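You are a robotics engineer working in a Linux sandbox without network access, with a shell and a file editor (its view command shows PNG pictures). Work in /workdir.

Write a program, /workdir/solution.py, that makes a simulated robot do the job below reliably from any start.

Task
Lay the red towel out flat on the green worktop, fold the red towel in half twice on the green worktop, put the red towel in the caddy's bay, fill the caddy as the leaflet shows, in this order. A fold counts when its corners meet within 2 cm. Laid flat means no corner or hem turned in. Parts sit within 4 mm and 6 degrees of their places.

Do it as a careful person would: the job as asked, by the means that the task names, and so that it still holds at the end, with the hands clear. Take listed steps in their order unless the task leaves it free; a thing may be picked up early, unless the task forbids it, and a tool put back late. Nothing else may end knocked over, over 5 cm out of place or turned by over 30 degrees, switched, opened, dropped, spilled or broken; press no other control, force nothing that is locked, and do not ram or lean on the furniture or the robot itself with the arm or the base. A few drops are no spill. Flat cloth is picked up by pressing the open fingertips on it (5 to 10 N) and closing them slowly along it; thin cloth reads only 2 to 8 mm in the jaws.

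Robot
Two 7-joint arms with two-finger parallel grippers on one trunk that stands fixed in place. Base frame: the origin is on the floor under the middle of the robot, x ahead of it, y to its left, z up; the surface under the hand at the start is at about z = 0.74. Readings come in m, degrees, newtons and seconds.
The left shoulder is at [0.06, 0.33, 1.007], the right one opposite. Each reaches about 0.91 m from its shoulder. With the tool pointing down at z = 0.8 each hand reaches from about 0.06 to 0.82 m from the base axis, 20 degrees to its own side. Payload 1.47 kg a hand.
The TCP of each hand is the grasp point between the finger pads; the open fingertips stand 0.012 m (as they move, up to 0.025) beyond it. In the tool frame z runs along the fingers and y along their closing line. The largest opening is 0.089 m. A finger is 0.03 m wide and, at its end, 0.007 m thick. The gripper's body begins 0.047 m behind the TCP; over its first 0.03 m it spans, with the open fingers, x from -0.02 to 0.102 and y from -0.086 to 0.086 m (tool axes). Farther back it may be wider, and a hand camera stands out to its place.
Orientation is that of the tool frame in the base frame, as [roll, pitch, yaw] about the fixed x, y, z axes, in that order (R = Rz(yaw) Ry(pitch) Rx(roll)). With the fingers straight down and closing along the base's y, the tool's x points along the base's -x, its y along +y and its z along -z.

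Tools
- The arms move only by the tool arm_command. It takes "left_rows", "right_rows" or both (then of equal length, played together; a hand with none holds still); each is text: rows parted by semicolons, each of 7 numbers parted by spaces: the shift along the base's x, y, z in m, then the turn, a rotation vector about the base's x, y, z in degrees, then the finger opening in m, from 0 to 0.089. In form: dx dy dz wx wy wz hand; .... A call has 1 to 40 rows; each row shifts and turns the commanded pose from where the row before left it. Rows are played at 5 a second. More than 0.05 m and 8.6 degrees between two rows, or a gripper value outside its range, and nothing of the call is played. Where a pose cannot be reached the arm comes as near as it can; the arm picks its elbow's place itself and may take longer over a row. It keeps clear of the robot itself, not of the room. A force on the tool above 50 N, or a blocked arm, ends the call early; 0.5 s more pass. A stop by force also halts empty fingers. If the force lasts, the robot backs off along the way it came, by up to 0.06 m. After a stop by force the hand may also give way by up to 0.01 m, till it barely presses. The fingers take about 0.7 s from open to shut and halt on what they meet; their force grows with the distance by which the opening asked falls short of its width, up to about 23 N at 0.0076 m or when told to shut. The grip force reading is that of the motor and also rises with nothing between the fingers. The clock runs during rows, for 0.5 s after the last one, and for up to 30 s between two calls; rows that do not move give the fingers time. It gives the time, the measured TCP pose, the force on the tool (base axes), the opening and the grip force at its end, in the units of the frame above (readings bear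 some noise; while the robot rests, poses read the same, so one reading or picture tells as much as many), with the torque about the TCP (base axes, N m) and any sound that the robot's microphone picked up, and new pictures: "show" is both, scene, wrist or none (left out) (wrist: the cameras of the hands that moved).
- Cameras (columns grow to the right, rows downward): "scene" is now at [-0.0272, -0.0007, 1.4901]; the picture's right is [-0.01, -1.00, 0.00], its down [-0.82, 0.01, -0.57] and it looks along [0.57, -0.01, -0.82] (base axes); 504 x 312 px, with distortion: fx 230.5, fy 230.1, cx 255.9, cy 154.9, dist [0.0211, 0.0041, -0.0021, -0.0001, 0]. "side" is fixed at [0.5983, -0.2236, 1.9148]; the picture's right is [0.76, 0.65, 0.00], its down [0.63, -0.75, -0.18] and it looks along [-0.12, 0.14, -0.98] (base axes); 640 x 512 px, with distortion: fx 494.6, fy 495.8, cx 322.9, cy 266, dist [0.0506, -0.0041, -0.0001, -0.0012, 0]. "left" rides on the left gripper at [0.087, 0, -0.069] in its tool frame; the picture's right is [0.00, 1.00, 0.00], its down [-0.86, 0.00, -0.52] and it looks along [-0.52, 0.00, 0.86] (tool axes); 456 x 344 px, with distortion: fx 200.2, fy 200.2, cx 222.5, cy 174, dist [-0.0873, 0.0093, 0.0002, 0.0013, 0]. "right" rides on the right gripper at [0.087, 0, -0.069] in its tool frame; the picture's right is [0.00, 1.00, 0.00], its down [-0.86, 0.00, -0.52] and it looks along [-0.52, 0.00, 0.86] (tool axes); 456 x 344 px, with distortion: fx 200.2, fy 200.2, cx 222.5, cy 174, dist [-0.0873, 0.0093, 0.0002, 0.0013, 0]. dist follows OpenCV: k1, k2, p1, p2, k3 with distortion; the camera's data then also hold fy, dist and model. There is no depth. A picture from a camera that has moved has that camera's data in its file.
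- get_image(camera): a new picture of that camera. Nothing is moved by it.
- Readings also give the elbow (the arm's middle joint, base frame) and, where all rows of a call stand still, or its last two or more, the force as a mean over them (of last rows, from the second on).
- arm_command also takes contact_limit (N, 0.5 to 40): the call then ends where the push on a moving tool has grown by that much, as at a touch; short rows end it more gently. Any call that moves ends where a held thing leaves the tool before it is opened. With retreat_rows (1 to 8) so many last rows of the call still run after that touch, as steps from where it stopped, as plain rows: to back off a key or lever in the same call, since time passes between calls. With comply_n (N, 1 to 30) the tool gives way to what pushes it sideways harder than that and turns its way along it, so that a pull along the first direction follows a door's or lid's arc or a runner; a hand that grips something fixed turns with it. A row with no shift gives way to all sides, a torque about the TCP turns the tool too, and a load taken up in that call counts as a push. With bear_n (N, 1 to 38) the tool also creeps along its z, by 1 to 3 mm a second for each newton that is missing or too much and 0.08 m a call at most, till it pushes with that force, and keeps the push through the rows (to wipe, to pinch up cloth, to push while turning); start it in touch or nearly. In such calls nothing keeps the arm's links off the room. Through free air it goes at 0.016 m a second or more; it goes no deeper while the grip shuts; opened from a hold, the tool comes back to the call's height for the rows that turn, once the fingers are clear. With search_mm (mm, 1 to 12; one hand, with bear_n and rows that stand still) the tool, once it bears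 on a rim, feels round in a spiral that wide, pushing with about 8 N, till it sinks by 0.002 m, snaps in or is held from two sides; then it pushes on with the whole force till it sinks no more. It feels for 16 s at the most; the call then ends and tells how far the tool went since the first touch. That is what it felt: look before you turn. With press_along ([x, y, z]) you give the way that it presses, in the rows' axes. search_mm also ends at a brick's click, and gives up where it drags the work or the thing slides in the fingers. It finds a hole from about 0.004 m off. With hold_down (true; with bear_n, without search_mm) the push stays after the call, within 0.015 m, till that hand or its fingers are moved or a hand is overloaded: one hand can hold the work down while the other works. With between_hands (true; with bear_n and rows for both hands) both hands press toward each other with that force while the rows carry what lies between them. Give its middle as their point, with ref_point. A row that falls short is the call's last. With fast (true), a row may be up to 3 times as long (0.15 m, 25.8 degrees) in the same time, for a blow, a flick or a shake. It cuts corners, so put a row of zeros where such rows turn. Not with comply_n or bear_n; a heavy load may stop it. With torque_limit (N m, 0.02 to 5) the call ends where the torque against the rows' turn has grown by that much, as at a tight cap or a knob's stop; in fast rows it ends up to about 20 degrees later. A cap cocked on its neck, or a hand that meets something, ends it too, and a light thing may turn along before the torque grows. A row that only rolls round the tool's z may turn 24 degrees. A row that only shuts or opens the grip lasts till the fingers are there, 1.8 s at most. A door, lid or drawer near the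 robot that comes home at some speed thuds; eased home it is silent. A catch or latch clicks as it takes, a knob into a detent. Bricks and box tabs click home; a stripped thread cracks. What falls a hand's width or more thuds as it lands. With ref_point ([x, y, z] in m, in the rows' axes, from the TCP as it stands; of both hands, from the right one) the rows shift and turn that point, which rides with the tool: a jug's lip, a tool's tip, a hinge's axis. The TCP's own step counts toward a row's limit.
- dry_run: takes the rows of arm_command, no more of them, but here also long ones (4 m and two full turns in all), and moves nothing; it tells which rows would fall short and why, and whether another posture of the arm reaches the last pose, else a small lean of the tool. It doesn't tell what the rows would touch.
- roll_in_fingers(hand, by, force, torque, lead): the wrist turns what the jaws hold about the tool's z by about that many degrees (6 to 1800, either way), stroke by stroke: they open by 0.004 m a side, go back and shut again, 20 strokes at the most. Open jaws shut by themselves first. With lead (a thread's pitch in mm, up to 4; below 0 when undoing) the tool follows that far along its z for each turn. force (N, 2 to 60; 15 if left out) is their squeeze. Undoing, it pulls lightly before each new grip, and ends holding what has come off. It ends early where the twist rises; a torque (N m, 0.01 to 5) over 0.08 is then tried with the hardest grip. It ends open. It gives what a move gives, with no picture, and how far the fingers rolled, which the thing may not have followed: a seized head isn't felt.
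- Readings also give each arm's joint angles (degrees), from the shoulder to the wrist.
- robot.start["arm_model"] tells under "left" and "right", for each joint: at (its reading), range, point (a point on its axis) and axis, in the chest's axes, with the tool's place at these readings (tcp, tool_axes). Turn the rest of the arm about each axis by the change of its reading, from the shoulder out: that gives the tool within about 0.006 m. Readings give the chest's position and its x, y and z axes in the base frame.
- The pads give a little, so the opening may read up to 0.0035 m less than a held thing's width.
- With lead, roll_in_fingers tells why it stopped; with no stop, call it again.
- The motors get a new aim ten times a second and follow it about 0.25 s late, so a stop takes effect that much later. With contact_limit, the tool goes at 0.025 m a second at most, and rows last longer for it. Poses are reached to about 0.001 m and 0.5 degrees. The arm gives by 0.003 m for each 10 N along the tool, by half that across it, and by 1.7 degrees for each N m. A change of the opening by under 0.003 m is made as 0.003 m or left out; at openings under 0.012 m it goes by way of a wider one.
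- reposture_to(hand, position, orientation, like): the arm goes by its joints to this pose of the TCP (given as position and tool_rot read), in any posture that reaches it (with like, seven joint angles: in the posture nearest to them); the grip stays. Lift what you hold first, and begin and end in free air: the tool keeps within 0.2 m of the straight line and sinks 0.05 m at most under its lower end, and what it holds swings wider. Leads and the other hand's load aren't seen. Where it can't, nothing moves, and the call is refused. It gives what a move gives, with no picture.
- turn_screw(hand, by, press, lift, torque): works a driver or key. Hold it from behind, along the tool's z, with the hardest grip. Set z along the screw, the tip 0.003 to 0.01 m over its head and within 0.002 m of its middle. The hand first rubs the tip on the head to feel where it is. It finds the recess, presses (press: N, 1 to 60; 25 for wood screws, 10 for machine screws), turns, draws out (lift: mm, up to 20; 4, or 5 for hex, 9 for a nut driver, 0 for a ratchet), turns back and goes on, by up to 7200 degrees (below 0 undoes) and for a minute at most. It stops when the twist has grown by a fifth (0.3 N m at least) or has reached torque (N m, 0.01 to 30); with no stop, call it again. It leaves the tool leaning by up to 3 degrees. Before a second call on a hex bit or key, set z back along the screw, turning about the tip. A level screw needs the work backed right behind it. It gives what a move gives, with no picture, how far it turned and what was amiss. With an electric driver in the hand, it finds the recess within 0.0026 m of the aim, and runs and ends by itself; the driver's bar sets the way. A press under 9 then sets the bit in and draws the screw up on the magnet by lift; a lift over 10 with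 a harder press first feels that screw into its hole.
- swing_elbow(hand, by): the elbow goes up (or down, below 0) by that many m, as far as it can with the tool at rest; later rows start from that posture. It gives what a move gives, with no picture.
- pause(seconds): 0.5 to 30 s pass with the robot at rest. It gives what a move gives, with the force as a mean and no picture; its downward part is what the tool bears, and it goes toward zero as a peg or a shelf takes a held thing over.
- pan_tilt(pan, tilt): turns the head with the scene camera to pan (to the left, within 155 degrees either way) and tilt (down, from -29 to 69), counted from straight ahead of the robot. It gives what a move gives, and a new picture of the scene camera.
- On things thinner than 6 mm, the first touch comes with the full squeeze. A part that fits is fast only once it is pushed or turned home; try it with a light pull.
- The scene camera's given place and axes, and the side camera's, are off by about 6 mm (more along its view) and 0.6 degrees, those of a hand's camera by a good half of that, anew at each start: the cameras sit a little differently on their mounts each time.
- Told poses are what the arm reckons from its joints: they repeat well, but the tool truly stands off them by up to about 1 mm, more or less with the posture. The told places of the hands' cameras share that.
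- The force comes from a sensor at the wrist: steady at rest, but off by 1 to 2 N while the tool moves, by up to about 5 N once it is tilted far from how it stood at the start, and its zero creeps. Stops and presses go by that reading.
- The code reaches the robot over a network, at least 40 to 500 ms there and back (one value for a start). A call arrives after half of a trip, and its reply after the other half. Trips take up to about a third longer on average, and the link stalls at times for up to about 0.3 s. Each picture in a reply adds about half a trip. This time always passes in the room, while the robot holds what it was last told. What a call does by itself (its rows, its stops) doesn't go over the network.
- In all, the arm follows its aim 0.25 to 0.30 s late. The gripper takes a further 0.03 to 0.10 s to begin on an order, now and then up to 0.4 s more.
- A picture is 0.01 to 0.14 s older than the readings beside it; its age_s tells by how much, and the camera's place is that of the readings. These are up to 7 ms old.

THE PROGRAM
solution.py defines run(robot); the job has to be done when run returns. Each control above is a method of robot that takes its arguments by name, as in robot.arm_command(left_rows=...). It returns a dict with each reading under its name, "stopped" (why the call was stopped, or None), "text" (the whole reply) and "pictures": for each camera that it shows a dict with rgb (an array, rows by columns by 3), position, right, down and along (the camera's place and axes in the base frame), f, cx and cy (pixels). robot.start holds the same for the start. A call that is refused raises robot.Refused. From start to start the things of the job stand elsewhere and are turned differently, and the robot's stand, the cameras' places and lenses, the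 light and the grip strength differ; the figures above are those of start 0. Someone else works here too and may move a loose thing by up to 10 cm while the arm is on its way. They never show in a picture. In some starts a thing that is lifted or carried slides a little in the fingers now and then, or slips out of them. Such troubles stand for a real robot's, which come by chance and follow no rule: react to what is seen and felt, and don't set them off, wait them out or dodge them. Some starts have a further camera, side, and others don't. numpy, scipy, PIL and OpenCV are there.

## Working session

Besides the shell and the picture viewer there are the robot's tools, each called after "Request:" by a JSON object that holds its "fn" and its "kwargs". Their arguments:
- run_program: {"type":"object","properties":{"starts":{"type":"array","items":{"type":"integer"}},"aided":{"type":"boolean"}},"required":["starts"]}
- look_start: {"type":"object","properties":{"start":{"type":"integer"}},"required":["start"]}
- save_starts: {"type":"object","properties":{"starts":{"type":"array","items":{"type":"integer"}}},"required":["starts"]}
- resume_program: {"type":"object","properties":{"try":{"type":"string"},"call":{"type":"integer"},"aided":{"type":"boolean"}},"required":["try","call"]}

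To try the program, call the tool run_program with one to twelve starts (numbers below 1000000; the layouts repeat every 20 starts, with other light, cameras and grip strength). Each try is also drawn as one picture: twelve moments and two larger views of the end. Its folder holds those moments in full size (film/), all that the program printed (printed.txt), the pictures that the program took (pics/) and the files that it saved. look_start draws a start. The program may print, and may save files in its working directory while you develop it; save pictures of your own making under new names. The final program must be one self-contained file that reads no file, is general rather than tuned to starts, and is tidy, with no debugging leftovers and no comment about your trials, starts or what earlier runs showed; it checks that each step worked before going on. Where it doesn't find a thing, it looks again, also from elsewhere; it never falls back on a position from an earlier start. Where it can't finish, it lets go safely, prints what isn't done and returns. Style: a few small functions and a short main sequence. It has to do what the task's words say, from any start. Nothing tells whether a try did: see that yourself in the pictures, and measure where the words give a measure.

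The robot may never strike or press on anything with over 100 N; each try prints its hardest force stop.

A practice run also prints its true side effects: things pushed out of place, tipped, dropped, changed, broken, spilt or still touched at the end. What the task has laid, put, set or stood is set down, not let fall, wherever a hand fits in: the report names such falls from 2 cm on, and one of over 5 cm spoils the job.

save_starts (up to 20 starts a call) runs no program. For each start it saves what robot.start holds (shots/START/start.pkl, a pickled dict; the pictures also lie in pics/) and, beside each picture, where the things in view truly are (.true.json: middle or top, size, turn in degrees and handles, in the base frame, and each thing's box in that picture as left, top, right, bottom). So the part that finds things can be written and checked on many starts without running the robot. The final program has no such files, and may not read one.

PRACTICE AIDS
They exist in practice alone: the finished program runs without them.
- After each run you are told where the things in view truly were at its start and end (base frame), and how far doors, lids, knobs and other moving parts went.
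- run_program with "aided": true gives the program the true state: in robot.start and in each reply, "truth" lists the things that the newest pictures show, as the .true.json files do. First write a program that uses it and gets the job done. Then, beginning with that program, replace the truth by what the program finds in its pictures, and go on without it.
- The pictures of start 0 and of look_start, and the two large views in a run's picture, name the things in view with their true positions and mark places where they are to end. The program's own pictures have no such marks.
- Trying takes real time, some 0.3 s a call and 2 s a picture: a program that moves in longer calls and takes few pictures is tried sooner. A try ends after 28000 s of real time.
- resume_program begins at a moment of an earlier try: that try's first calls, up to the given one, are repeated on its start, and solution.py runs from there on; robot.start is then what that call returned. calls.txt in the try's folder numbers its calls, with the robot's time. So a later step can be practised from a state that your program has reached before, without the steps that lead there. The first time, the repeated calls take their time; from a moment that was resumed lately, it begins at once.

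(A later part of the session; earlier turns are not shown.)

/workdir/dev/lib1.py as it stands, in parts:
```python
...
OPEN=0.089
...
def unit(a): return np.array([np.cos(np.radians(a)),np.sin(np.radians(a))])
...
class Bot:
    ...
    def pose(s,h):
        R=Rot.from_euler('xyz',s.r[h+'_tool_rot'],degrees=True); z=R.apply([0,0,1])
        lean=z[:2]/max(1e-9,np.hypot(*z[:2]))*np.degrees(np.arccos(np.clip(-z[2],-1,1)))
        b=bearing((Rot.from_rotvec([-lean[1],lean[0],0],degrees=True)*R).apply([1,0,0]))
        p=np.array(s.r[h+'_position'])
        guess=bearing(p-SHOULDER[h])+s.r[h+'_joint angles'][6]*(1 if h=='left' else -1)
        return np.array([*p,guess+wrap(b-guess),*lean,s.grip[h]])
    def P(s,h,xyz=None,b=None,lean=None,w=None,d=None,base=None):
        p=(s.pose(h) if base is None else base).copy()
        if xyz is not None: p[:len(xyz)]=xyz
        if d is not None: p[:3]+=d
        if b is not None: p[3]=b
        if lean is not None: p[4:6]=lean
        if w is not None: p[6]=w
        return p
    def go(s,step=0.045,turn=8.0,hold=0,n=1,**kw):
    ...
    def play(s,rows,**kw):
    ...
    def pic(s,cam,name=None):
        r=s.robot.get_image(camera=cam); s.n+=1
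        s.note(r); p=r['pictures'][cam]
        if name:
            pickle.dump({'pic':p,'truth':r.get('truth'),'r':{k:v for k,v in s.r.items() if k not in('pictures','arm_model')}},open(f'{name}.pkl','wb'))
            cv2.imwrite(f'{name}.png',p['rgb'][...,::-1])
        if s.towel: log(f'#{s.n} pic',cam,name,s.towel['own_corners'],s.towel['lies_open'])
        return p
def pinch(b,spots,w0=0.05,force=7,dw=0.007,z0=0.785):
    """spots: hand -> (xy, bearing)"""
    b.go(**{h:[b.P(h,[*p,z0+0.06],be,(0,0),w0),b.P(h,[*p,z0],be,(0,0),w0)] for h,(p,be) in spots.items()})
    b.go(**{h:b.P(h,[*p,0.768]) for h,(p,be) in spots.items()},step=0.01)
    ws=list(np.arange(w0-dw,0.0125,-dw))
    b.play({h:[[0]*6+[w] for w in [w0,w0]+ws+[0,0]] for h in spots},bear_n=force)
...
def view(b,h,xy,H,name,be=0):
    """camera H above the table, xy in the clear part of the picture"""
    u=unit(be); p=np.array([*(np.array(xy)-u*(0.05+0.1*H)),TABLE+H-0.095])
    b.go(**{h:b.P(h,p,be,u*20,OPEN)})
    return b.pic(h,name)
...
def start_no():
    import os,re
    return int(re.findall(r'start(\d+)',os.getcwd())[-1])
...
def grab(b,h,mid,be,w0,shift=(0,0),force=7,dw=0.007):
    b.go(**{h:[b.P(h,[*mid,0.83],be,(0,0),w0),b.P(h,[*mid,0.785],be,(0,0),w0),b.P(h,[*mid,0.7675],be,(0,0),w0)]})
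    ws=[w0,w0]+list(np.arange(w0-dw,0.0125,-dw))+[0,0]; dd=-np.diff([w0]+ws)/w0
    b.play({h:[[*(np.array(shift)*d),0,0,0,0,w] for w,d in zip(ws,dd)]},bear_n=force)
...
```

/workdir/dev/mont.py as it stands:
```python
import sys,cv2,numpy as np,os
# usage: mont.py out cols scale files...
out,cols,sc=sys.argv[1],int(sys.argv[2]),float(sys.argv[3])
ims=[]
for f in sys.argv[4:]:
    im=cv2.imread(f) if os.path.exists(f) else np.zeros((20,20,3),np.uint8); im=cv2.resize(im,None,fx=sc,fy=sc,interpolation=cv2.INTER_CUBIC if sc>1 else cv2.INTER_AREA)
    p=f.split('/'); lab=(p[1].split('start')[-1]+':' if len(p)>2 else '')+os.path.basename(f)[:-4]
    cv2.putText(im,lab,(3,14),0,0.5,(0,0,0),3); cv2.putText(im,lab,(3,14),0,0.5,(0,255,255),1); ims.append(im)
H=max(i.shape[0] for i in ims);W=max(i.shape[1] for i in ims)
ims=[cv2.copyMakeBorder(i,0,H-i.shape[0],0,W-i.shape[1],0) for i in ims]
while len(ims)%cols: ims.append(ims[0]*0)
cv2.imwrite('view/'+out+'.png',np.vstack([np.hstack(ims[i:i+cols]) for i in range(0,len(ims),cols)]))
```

View /workdir/view/a.png

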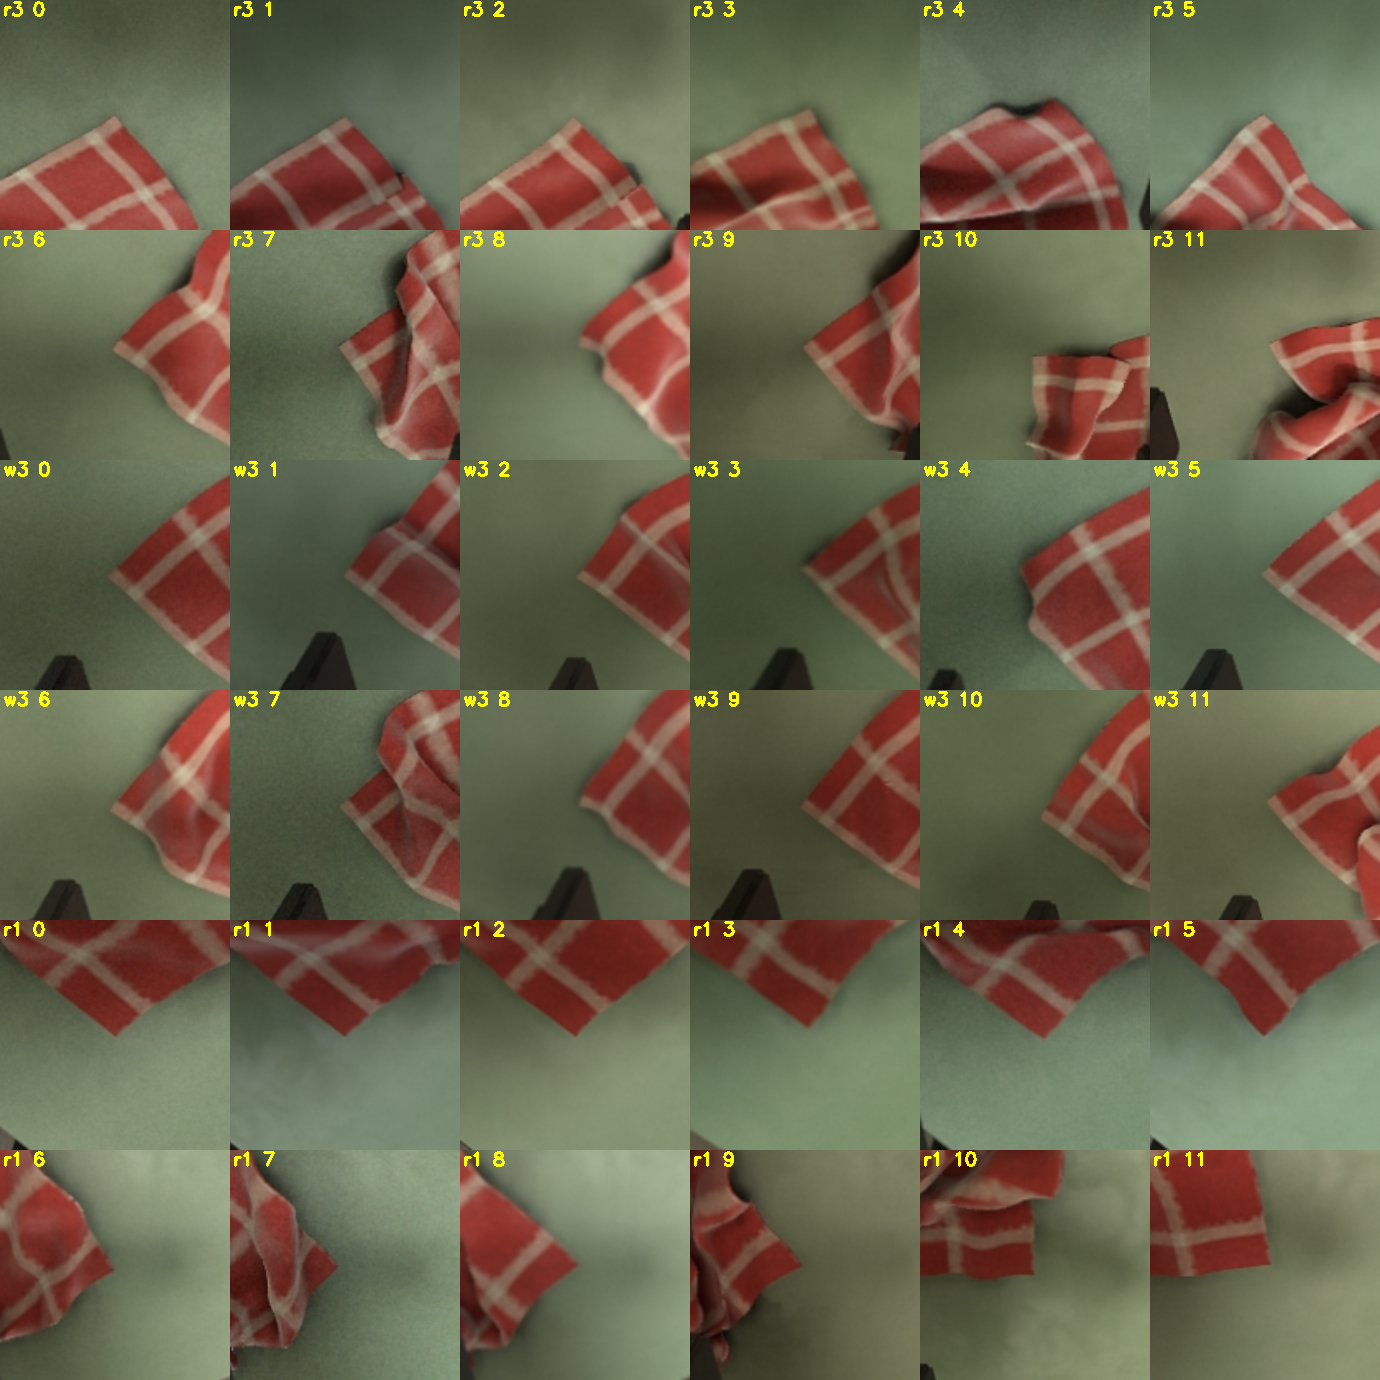

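```bash
cd /workdir
cat > dev/e6.py <<'EOF'
def close(b,h,c,name,be):
    u=unit(be)
    b.go(**{h:[b.P(h,[*b.pose(h)[:2],0.86]),b.P(h,[*(c[:2]-u*0.02),0.86],be,(0,0),OPEN),b.P(h,[*(c[:2]-u*0.02),0.79],be,(0,0),OPEN)]})
    b.pic(h,name)
def press(b,h,p,be,f,n=5):
    b.go(**{h:[b.P(h,[*p,0.80],be,(0,0),0),b.P(h,[*p,0.769],be,(0,0),0)]})
    b.play({h:[[0]*7]*n},bear_n=f)
def run(robot):
    b=Bot(robot); L,R='left','right'
    b.pic(L); own=np.array(b.towel['own_corners'])
    close(b,L,own[1],'a0',45); 
    press(b,L,own[1][:2]+unit(135)*0.025,45,10)
    close(b,L,own[1],'a1',45)
    close(b,L,own[3],'b0',45)
    press(b,L,own[3][:2]+unit(-45)*0.02,45,10)
    close(b,L,own[3],'b1',45)
    close(b,L,own[0],'c0',-45)
    close(b,L,own[2],'d0',-45)
EOF
cat dev/lib1.py dev/e6.py > solution.py
```

```text
(no output)
```

Request:
{"fn": "resume_program", "kwargs": {"try": "006_start0", "call": 31, "aided": true}}

```text
start 0: the program ran to its end; ended at 102 s after 17 calls; force stops 0; side effects: none; picture: runs/008_start0/film.png
truly, at the start (base frame, m): red towel middle [0.486, 0.391, 0.755], its own corners [[0.424, 0.437, 0.741], [0.395, 0.29, 0.742], [0.565, 0.272, 0.741], [0.647, 0.469, 0.741]], 37% lying open; green worktop top [0.56, 0.0, 0.74], turned 90.0 degrees; caddy's bay top [0.453, -0.216, 0.746], turned -96.0 degrees; barbecue caddy middle [0.45, -0.25, 0.757], turned -96.0 degrees; ketchup bottle middle [0.454, -0.467, 0.818], turned -83.0 degrees; mustard bottle middle [0.458, -0.546, 0.818], turned -80.0 degrees; salt pot middle [0.379, -0.552, 0.781], turned 153.0 degrees; pepper pot middle [0.361, -0.473, 0.781], turned -17.0 degrees; leaflet middle [0.729, -0.312, 0.873], turned -90.0 degrees
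truly, at the end (base frame, m): red towel middle [0.454, 0.147, 0.741], its own corners [[0.315, -0.068, 0.741], [0.598, -0.063, 0.741], [0.593, 0.368, 0.741], [0.31, 0.354, 0.742]], 99% lying open; green worktop top [0.56, 0.0, 0.74], turned 90.0 degrees; caddy's bay top [0.453, -0.216, 0.746], turned -96.0 degrees; barbecue caddy middle [0.45, -0.25, 0.757], turned -96.0 degrees; ketchup bottle middle [0.454, -0.467, 0.818], turned -83.0 degrees; mustard bottle middle [0.458, -0.546, 0.818], turned -80.0 degrees; salt pot middle [0.379, -0.552, 0.781], turned 153.0 degrees; pepper pot middle [0.361, -0.473, 0.781], turned -17.0 degrees; leaflet middle [0.729, -0.312, 0.873], turned -90.0 degrees
```

```bash
cd /workdir; R=$(ls -d runs/008*); grep pic $R/log.txt; python3 dev/mont.py a 3 1.2 $R/{a0,a1,b0,b1,c0,d0}.png
```

```text
#1 pic left None [[0.296, -0.036, 0.741], [0.582, -0.05, 0.741], [0.586, 0.383, 0.741], [0.303, 0.358, 0.742]] 0.96
#3 pic left a0 [[0.296, -0.036, 0.741], [0.582, -0.05, 0.741], [0.586, 0.383, 0.741], [0.303, 0.358, 0.742]] 0.96
#7 pic left a1 [[0.315, -0.068, 0.741], [0.598, -0.063, 0.741], [0.593, 0.368, 0.741], [0.31, 0.354, 0.742]] 0.99
#9 pic left b0 [[0.315, -0.068, 0.741], [0.598, -0.063, 0.741], [0.593, 0.368, 0.741], [0.31, 0.354, 0.742]] 0.99
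#13 pic left b1 [[0.315, -0.068, 0.741], [0.598, -0.063, 0.741], [0.593, 0.368, 0.741], [0.31, 0.354, 0.742]] 0.99
#15 pic left c0 [[0.315, -0.068, 0.741], [0.598, -0.063, 0.741], [0.593, 0.368, 0.741], [0.31, 0.354, 0.742]] 0.99
#17 pic left d0 [[0.315, -0.068, 0.741], [0.598, -0.063, 0.741], [0.593, 0.368, 0.741], [0.31, 0.354, 0.742]] 0.99
```

View /workdir/view/a.png

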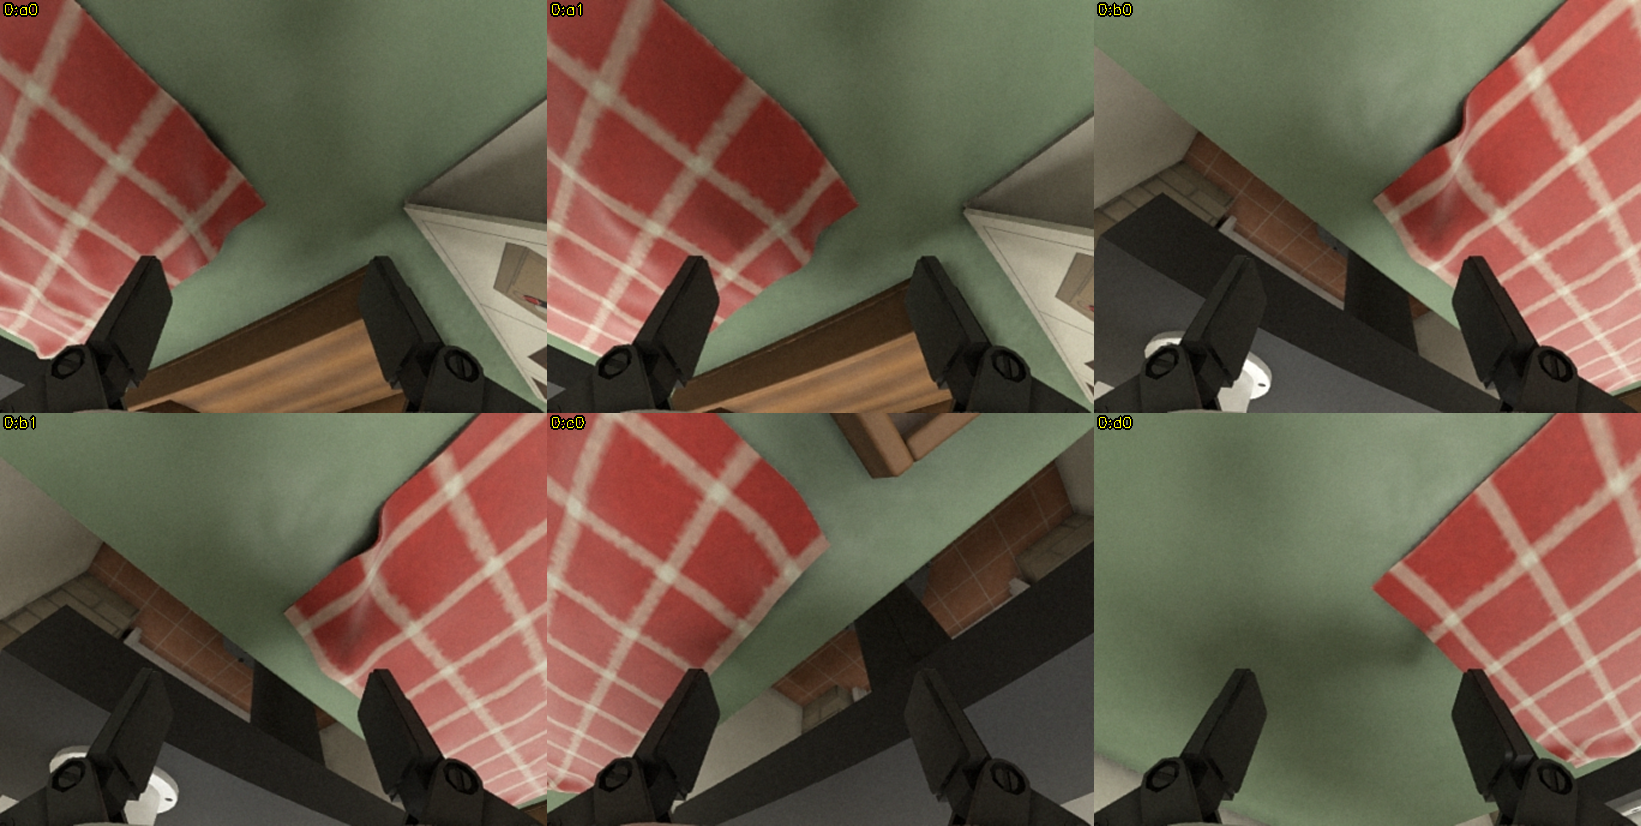

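```bash
cd /workdir
cat >> dev/lib1.py <<'EOF'
def grab2(b,S,force=7,dw=0.007):
    """S: hand -> (anchor xy where the inner finger stays, outward closing dir deg, beta, w0)"""
    b.go(**{h:[b.P(h,[*(a+unit(o)*w0/2),z],be,(0,0),w0) for z in (0.83,0.785,0.7675)] for h,(a,o,be,w0) in S.items()})
    n=int(np.ceil((max(s[3] for s in S.values())-0.014)/dw)); rows={}
    for h,(a,o,be,w0) in S.items():
        ws=[w0]+list(np.linspace(w0,0.014,n+1))+[0,0]; dd=np.diff([w0]+ws)/2
        rows[h]=[[*(unit(o)*d),0,0,0,0,w] for w,d in zip(ws,dd)]
    b.play(rows,bear_n=force)
def arc(p,q,H,n=8):
    t=np.linspace(0,np.pi,n+1)[1:]
    P=p+np.outer((1-np.cos(t))/2,q-p); P[:,2]+=H*np.sin(t); return P
EOF
cat > dev/e7.py <<'EOF'
def run(robot):
    b=Bot(robot); L,R='left','right'
    b.pic(L); own=np.array(b.towel['own_corners'])[:,:2]
    nr,fr,fl,nl=own
    w0=0.05; s=0.012+w0
    dl=np.array([s,s])*0.707; dr=np.array([s,0.025])
    b.go(left=b.P(L,[0.5,0.35,0.95],-45,(0,0)),right=b.P(R,[0.5,-0.02,0.95],90,(0,0)))
    grab2(b,{L:(fl-dl,45,-45,w0),R:(fr+[-dr[0],dr[1]],0,90,w0)})
    ql=b.P(L,[nl[0]+dl[0],nl[1]-dl[1]+0.01,0.775],-135); qr=b.P(R,[nr[0]+dr[0],nr[1]+dr[1]-0.01,0.775])
    b.go(left=arc(b.pose(L),ql,0.09),right=arc(b.pose(R),qr,0.09),step=0.025)
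    b.pic(L,'a0'); b.pic(R,'b0')
    b.go(left=b.P(L,w=0.04),right=b.P(R,w=0.04),hold=1)
    b.pic(L,'a1'); b.pic(R,'b1')
    b.go(left=b.P(L,d=[*(unit(135)*0.08),0]),right=b.P(R,d=[-0.1,0,0]),step=0.015)
    b.pic(L,'a2'); b.pic(R,'b2')
    b.go(left=[b.P(L,d=[0,0,0.1]),b.P(L,[0.35,0.3,0.95],0)],right=[b.P(R,d=[0,0,0.1]),b.P(R,[0.4,-0.25,1.05],0,(20,0))])
    view(b,L,[0.4,0.16],0.3,'t')
EOF
cat dev/lib1.py dev/e7.py > solution.py
```

```text
(no output)
```

Request:
{"fn": "resume_program", "kwargs": {"try": "006_start0", "call": 31, "aided": true}}

```text
start 0: the program ran to its end; ended at 98 s after 16 calls; force stops 0; side effects: none; picture: runs/009_start0/film.png
truly, at the start (base frame, m): red towel middle [0.486, 0.391, 0.755], its own corners [[0.424, 0.437, 0.741], [0.395, 0.29, 0.742], [0.565, 0.272, 0.741], [0.647, 0.469, 0.741]], 37% lying open; green worktop top [0.56, 0.0, 0.74], turned 90.0 degrees; caddy's bay top [0.453, -0.216, 0.746], turned -96.0 degrees; barbecue caddy middle [0.45, -0.25, 0.757], turned -96.0 degrees; ketchup bottle middle [0.454, -0.467, 0.818], turned -83.0 degrees; mustard bottle middle [0.458, -0.546, 0.818], turned -80.0 degrees; salt pot middle [0.379, -0.552, 0.781], turned 153.0 degrees; pepper pot middle [0.361, -0.473, 0.781], turned -17.0 degrees; leaflet middle [0.729, -0.312, 0.873], turned -90.0 degrees
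truly, at the end (base frame, m): red towel middle [0.35, 0.174, 0.743], its own corners [[0.289, -0.04, 0.741], [0.364, 0.011, 0.743], [0.292, 0.378, 0.77], [0.294, 0.391, 0.744]], 49% lying open; green worktop top [0.56, 0.0, 0.74], turned 90.0 degrees; caddy's bay top [0.453, -0.216, 0.746], turned -96.0 degrees; barbecue caddy middle [0.45, -0.25, 0.757], turned -96.0 degrees; ketchup bottle middle [0.454, -0.467, 0.818], turned -83.0 degrees; mustard bottle middle [0.458, -0.546, 0.818], turned -80.0 degrees; salt pot middle [0.379, -0.552, 0.781], turned 153.0 degrees; pepper pot middle [0.361, -0.473, 0.781], turned -17.0 degrees; leaflet middle [0.729, -0.312, 0.873], turned -90.0 degrees
```

```bash
cd /workdir; R=$(ls -d runs/009*); cat > dev/lg.sh <<'EOF'
sed -E 's/ j\[[^]]*\]//g; s/ F\[[^]]*\]//g' "$@" | cut -c1-170
EOF
sh dev/lg.sh $R/log.txt; python3 dev/mont.py a 4 1.0 $R/{a0,a1,a2,t,b0,b1,b2}.png
```

```text
#1 pic left None [[0.296, -0.036, 0.741], [0.582, -0.05, 0.741], [0.586, 0.383, 0.741], [0.303, 0.358, 0.742]] 0.96
#2 t=74.4 (4.3/4s) r14 L [0.501 0.35  0.951] [-45   0   0] w0.0889 R [ 0.501 -0.019  0.95 ] [90  0  0] w0.0436 
#3 t=76.5 (2.1/3s) r5 L [0.56  0.357 0.767] [-45   0   0] w0.0504 R [ 0.545 -0.026  0.767] [90  0  0] w0.0495 
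#4 t=79.4 (2.9/13s) r10 L [0.544 0.34  0.766] [-45   0   0] w0.0033 R [ 0.522 -0.025  0.766] [90  1  0] w0.0024 
#5 t=84.0 (4.6/22s) r18 L [0.344 0.323 0.771] [-135    0    0] w0.0024 R [ 0.355 -0.022  0.771] [90  0  0] w0.0024 
#6 pic left a0 [[0.299, -0.048, 0.741], [0.38, -0.04, 0.744], [0.357, 0.317, 0.743], [0.31, 0.371, 0.742]] 0.46
#7 pic right b0 [[0.299, -0.048, 0.741], [0.38, -0.04, 0.745], [0.357, 0.317, 0.743], [0.31, 0.371, 0.742]] 0.46
#8 t=86.7 (2.7/6s) r2 L [0.344 0.323 0.771] [-135    0    0] w0.0405 R [ 0.355 -0.022  0.77 ] [90  0  0] w0.0396 
#9 pic left a1 [[0.308, -0.052, 0.741], [0.401, -0.036, 0.746], [0.37, 0.304, 0.743], [0.307, 0.374, 0.742]] 0.46
#10 pic right b1 [[0.308, -0.052, 0.741], [0.401, -0.036, 0.746], [0.37, 0.304, 0.743], [0.307, 0.374, 0.742]] 0.46
#11 t=89.9 (3.2/11s) r7 L [0.287 0.379 0.771] [-135    0    0] w0.0405 R [ 0.255 -0.022  0.77 ] [90  0  0] w0.0396 
#12 pic left a2 [[0.289, -0.04, 0.741], [0.364, 0.011, 0.743], [0.318, 0.37, 0.743], [0.293, 0.391, 0.745]] 0.49
#13 pic right b2 [[0.289, -0.04, 0.741], [0.364, 0.011, 0.743], [0.318, 0.37, 0.743], [0.293, 0.391, 0.745]] 0.49
#14 t=95.8 (5.9/11s) r20 L [0.351 0.301 0.95 ] [0 0 0] w0.0405 R [ 0.4   -0.25   1.051] [ 0 20  0] w0.0396 
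#15 t=97.5 (1.7/2s) r4 L [0.319 0.16  0.945] [ 0 20  0] w0.0889 
#16 pic left t [[0.289, -0.04, 0.741], [0.364, 0.011, 0.743], [0.292, 0.378, 0.77], [0.294, 0.391, 0.744]] 0.49
```

View /workdir/view/a.png

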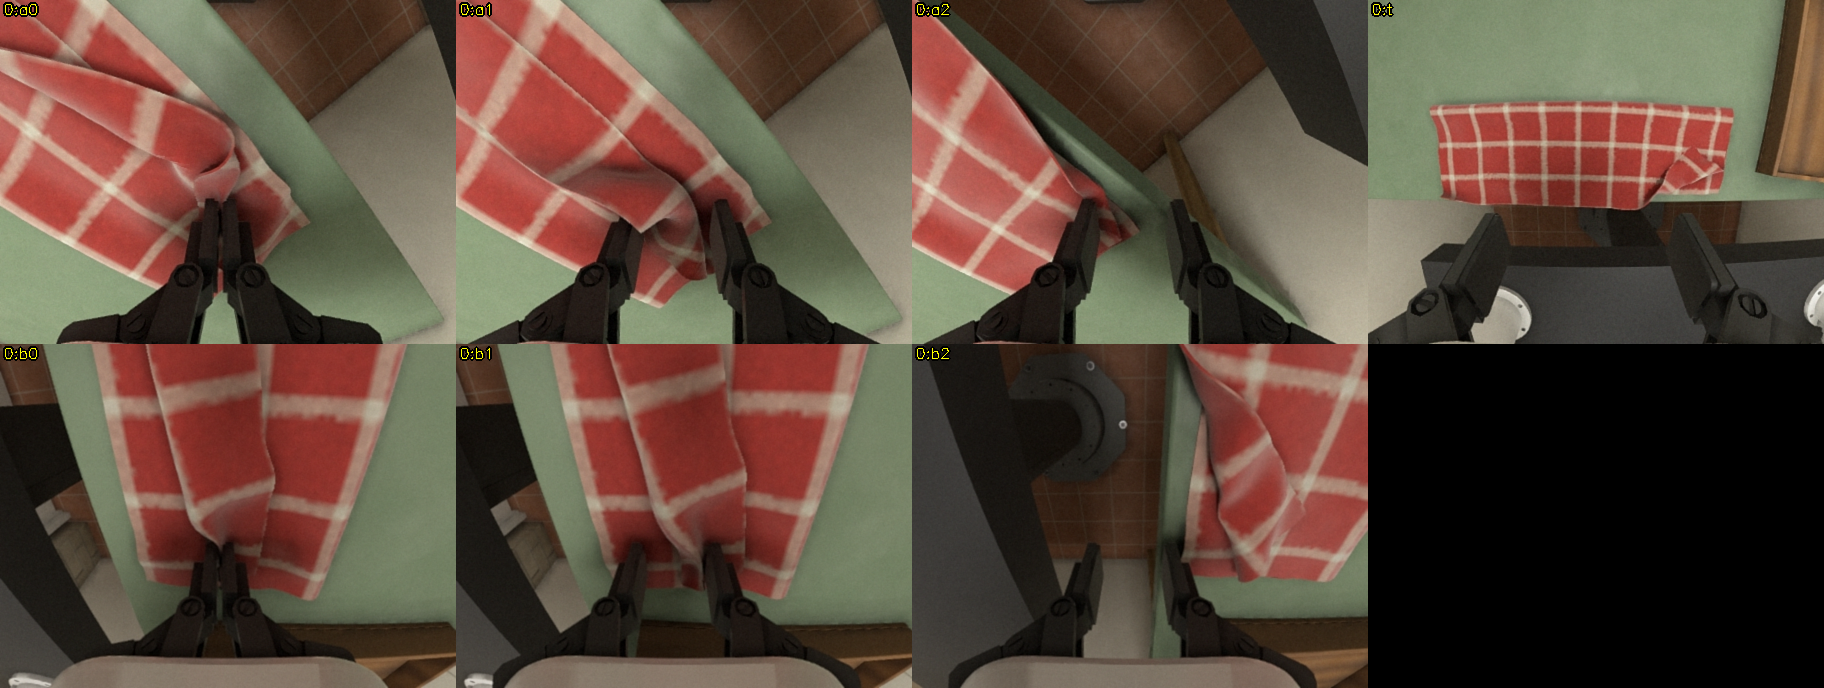

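```bash
cd /workdir
cat >> dev/lib1.py <<'EOF'
def ungrab2(b,O,w1=0.055,force=3):
    """O: hand -> outward dir deg"""
    ws=[0,0,0.013]+list(np.linspace(0.02,w1,6)); dd=np.diff([0]+ws)/2
    b.play({h:[[*(unit(o)*d),0,0,0,0,w] for w,d in zip(ws,dd)] for h,o in O.items()},bear_n=force)
EOF
cat > dev/e8.py <<'EOF'
def run(robot):
    b=Bot(robot); L,R='left','right'
    b.pic(L); own=np.array(b.towel['own_corners'])[:,:2]
    nr,fr,fl,nl=own
    w0=0.05; s=0.012+w0; d=s*0.707
    b.go(left=b.P(L,[0.36,0.33,0.95],45,(0,0)),right=b.P(R,[0.36,-0.02,0.95],-45,(0,0)))
    grab2(b,{L:(nl+[d,-d],135,45,w0),R:(nr+[d,d],-135,-45,w0)})
    yl,yr=0.19+0.215-d,0.19-0.215+d; X=0.40
    def both(path,**k): b.go(left=[b.P(L,[x,yl,z]) for x,z in path],right=[b.P(R,[x,yr,z]) for x,z in path],**k)
    both([(0.38,0.9),(0.36,1.04)],hold=3)
    both([(0.40,1.0),(X+0.10,0.94),(X+0.17,0.88)],step=0.025)
    b.pic(L,'a0'); b.pic(R,'b0'); own=np.array(b.towel['own_corners'])[:,:2]
    tl,tr=own[2]+[d,-d],own[1]+[d,d]
    b.go(left=[b.P(L,[tl[0]+0.07,tl[1],0.84]),b.P(L,[*tl,0.772])],right=[b.P(R,[tr[0]+0.07,tr[1],0.84]),b.P(R,[*tr,0.772])],step=0.02)
    b.pic(L,'a1'); b.pic(R,'b1')
    ungrab2(b,{L:135,R:-135})
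    b.go(left=[b.P(L,d=[0,0,0.1]),b.P(L,[0.35,0.2,0.95],0)],right=[b.P(R,d=[0,0,0.1]),b.P(R,[0.4,-0.25,1.05],0,(20,0))])
    view(b,L,[0.45,0.19],0.3,'t')
    own=np.array(b.towel['own_corners'])[:,:2]
    a=(own[0]+own[1])/2+[0.07,0.006]; e=(own[2]+own[3])/2+[0.07,-0.006]
    b.go(left=b.P(L,[*a,0.9],-90,(0,0)))
    grab(b,L,a,-90,0.06)
    b.pic(L,'a2')
    b.go(left=arc(b.pose(L),b.P(L,[*e,0.775],lean=(0,-45)),0.17,10),step=0.03)
    b.pic(L,'a3')
    b.go(left=b.P(L,w=0.07),n=3)
    b.pic(L,'a4')
    b.go(left=[b.P(L,d=[0,0.03,0.05]),b.P(L,[0.4,0.3,0.95],0,(0,0))])
    view(b,L,[0.45,0.3],0.22,'u')
EOF
cat dev/lib1.py dev/e8.py > solution.py
```

```text
(no output)
```

Request:
{"fn": "resume_program", "kwargs": {"try": "006_start0", "call": 31, "aided": true}}

```text
start 0: the program ran to its end; ended at 124 s after 26 calls; force stops 0; side effects: none; picture: runs/010_start0/film.png
truly, at the start (base frame, m): red towel middle [0.486, 0.391, 0.755], its own corners [[0.424, 0.437, 0.741], [0.395, 0.29, 0.742], [0.565, 0.272, 0.741], [0.647, 0.469, 0.741]], 37% lying open; green worktop top [0.56, 0.0, 0.74], turned 90.0 degrees; caddy's bay top [0.453, -0.216, 0.746], turned -96.0 degrees; barbecue caddy middle [0.45, -0.25, 0.757], turned -96.0 degrees; ketchup bottle middle [0.454, -0.467, 0.818], turned -83.0 degrees; mustard bottle middle [0.458, -0.546, 0.818], turned -80.0 degrees; salt pot middle [0.379, -0.552, 0.781], turned 153.0 degrees; pepper pot middle [0.361, -0.473, 0.781], turned -17.0 degrees; leaflet middle [0.729, -0.312, 0.873], turned -90.0 degrees
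truly, at the end (base frame, m): red towel middle [0.531, 0.33, 0.751], its own corners [[0.478, 0.361, 0.761], [0.5, 0.318, 0.753], [0.438, 0.424, 0.745], [0.516, 0.369, 0.743]], 24% lying open; green worktop top [0.56, 0.0, 0.74], turned 90.0 degrees; caddy's bay top [0.453, -0.216, 0.746], turned -96.0 degrees; barbecue caddy middle [0.45, -0.25, 0.757], turned -96.0 degrees; ketchup bottle middle [0.454, -0.467, 0.818], turned -83.0 degrees; mustard bottle middle [0.458, -0.546, 0.818], turned -80.0 degrees; salt pot middle [0.379, -0.552, 0.781], turned 153.0 degrees; pepper pot middle [0.361, -0.473, 0.781], turned -17.0 degrees; leaflet middle [0.729, -0.312, 0.873], turned -90.0 degrees
```

```bash
cd /workdir; R=$(ls -d runs/010*); sh dev/lg.sh $R/log.txt; python3 dev/mont.py a 5 0.85 $R/{a0,b0,a1,b1,t,a2,a3,a4,u}.png
```

```text
#1 pic left None [[0.296, -0.036, 0.741], [0.582, -0.05, 0.741], [0.586, 0.383, 0.741], [0.303, 0.358, 0.742]] 0.96
#2 t=73.4 (3.3/3s) r9 L [0.36  0.331 0.95 ] [45  0  0] w0.0889 R [ 0.361 -0.02   0.95 ] [-45   0   0] w0.0436 
#3 t=75.3 (1.9/3s) r5 L [0.329 0.332 0.767] [45  0  0] w0.0504 R [ 0.321 -0.01   0.767] [-45   0   0] w0.0495 
#4 t=78.8 (3.5/16s) r10 L [0.348 0.314 0.766] [45  0  0] w0.004 R [0.339 0.008 0.766] [-45   0   0] w0.0024 
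#5 t=81.8 (3.0/17s) r11 L [0.359 0.36  1.037] [45  0  0] w0.0024 R [0.359 0.019 1.038] [-45   0   0] w0.0024 
#6 t=85.2 (3.4/17s) r12 L [0.571 0.361 0.881] [45  0  0] w0.0024 R [0.57  0.02  0.881] [-45   0   0] w0.0024 
#7 pic left a0 [[0.569, 0.023, 0.839], [0.411, -0.009, 0.76], [0.483, 0.384, 0.741], [0.562, 0.371, 0.843]] 0.56
#8 pic right b0 [[0.569, 0.023, 0.839], [0.411, -0.009, 0.76], [0.483, 0.384, 0.741], [0.562, 0.371, 0.843]] 0.56
#9 t=88.9 (3.7/15s) r9 L [0.526 0.341 0.772] [45  0  0] w0.0024 R [0.456 0.033 0.771] [-45   0   1] w0.0024 
#10 pic left a1 [[0.46, 0.032, 0.741], [0.406, -0.012, 0.76], [0.486, 0.388, 0.741], [0.516, 0.354, 0.742]] 0.51
#11 pic right b1 [[0.46, 0.032, 0.741], [0.406, -0.012, 0.76], [0.486, 0.388, 0.741], [0.516, 0.354, 0.742]] 0.51
#12 t=92.4 (3.5/15s) r9 L [0.507 0.36  0.77 ] [45  0  0] w0.0552 R [0.436 0.013 0.768] [-45   0   0] w0.0543 
#13 t=95.8 (3.4/9s) r12 L [0.349 0.2   0.949] [0 0 0] w0.0552 R [ 0.399 -0.249  1.05 ] [ 0 20  0] w0.0543 
#14 t=97.2 (1.4/2s) r3 L [0.37  0.19  0.945] [ 0 20  0] w0.0889 
#15 pic left t [[0.438, 0.035, 0.742], [0.394, -0.014, 0.747], [0.439, 0.414, 0.741], [0.497, 0.37, 0.743]] 0.52
#16 t=101.4 (4.2/4s) r14 L [0.486 0.016 0.9  ] [-90   0   0] w0.0889 
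#17 t=103.0 (1.6/3s) r4 L [0.486 0.016 0.767] [-90   0   0] w0.0596 
#18 t=107.9 (4.9/20s) r10 L [0.487 0.015 0.768] [-90   1   0] w0.0099 
#19 pic left a2 [[0.445, 0.01, 0.743], [0.42, -0.013, 0.752], [0.434, 0.41, 0.741], [0.496, 0.366, 0.742]] 0.48
#20 t=113.3 (5.4/28s) r20 L [0.539 0.387 0.775] [-90   0 -45] w0.004 
#21 pic left a3 [[0.505, 0.361, 0.777], [0.49, 0.32, 0.764], [0.423, 0.411, 0.743], [0.501, 0.363, 0.742]] 0.23
#22 t=116.8 (3.5/17s) r3 L [0.538 0.387 0.776] [-90   0 -45] w0.0695 
#23 pic left a4 [[0.477, 0.361, 0.778], [0.501, 0.318, 0.754], [0.438, 0.424, 0.744], [0.516, 0.369, 0.743]] 0.24
#24 t=121.9 (5.1/9s) r19 L [0.399 0.3   0.945] [ 1 -1  0] w0.0695 
#25 t=123.5 (1.6/2s) r3 L [0.379 0.299 0.865] [ 0 20  0] w0.0889 
#26 pic left u [[0.478, 0.361, 0.761], [0.5, 0.318, 0.753], [0.438, 0.424, 0.745], [0.516, 0.369, 0.743]] 0.24
```

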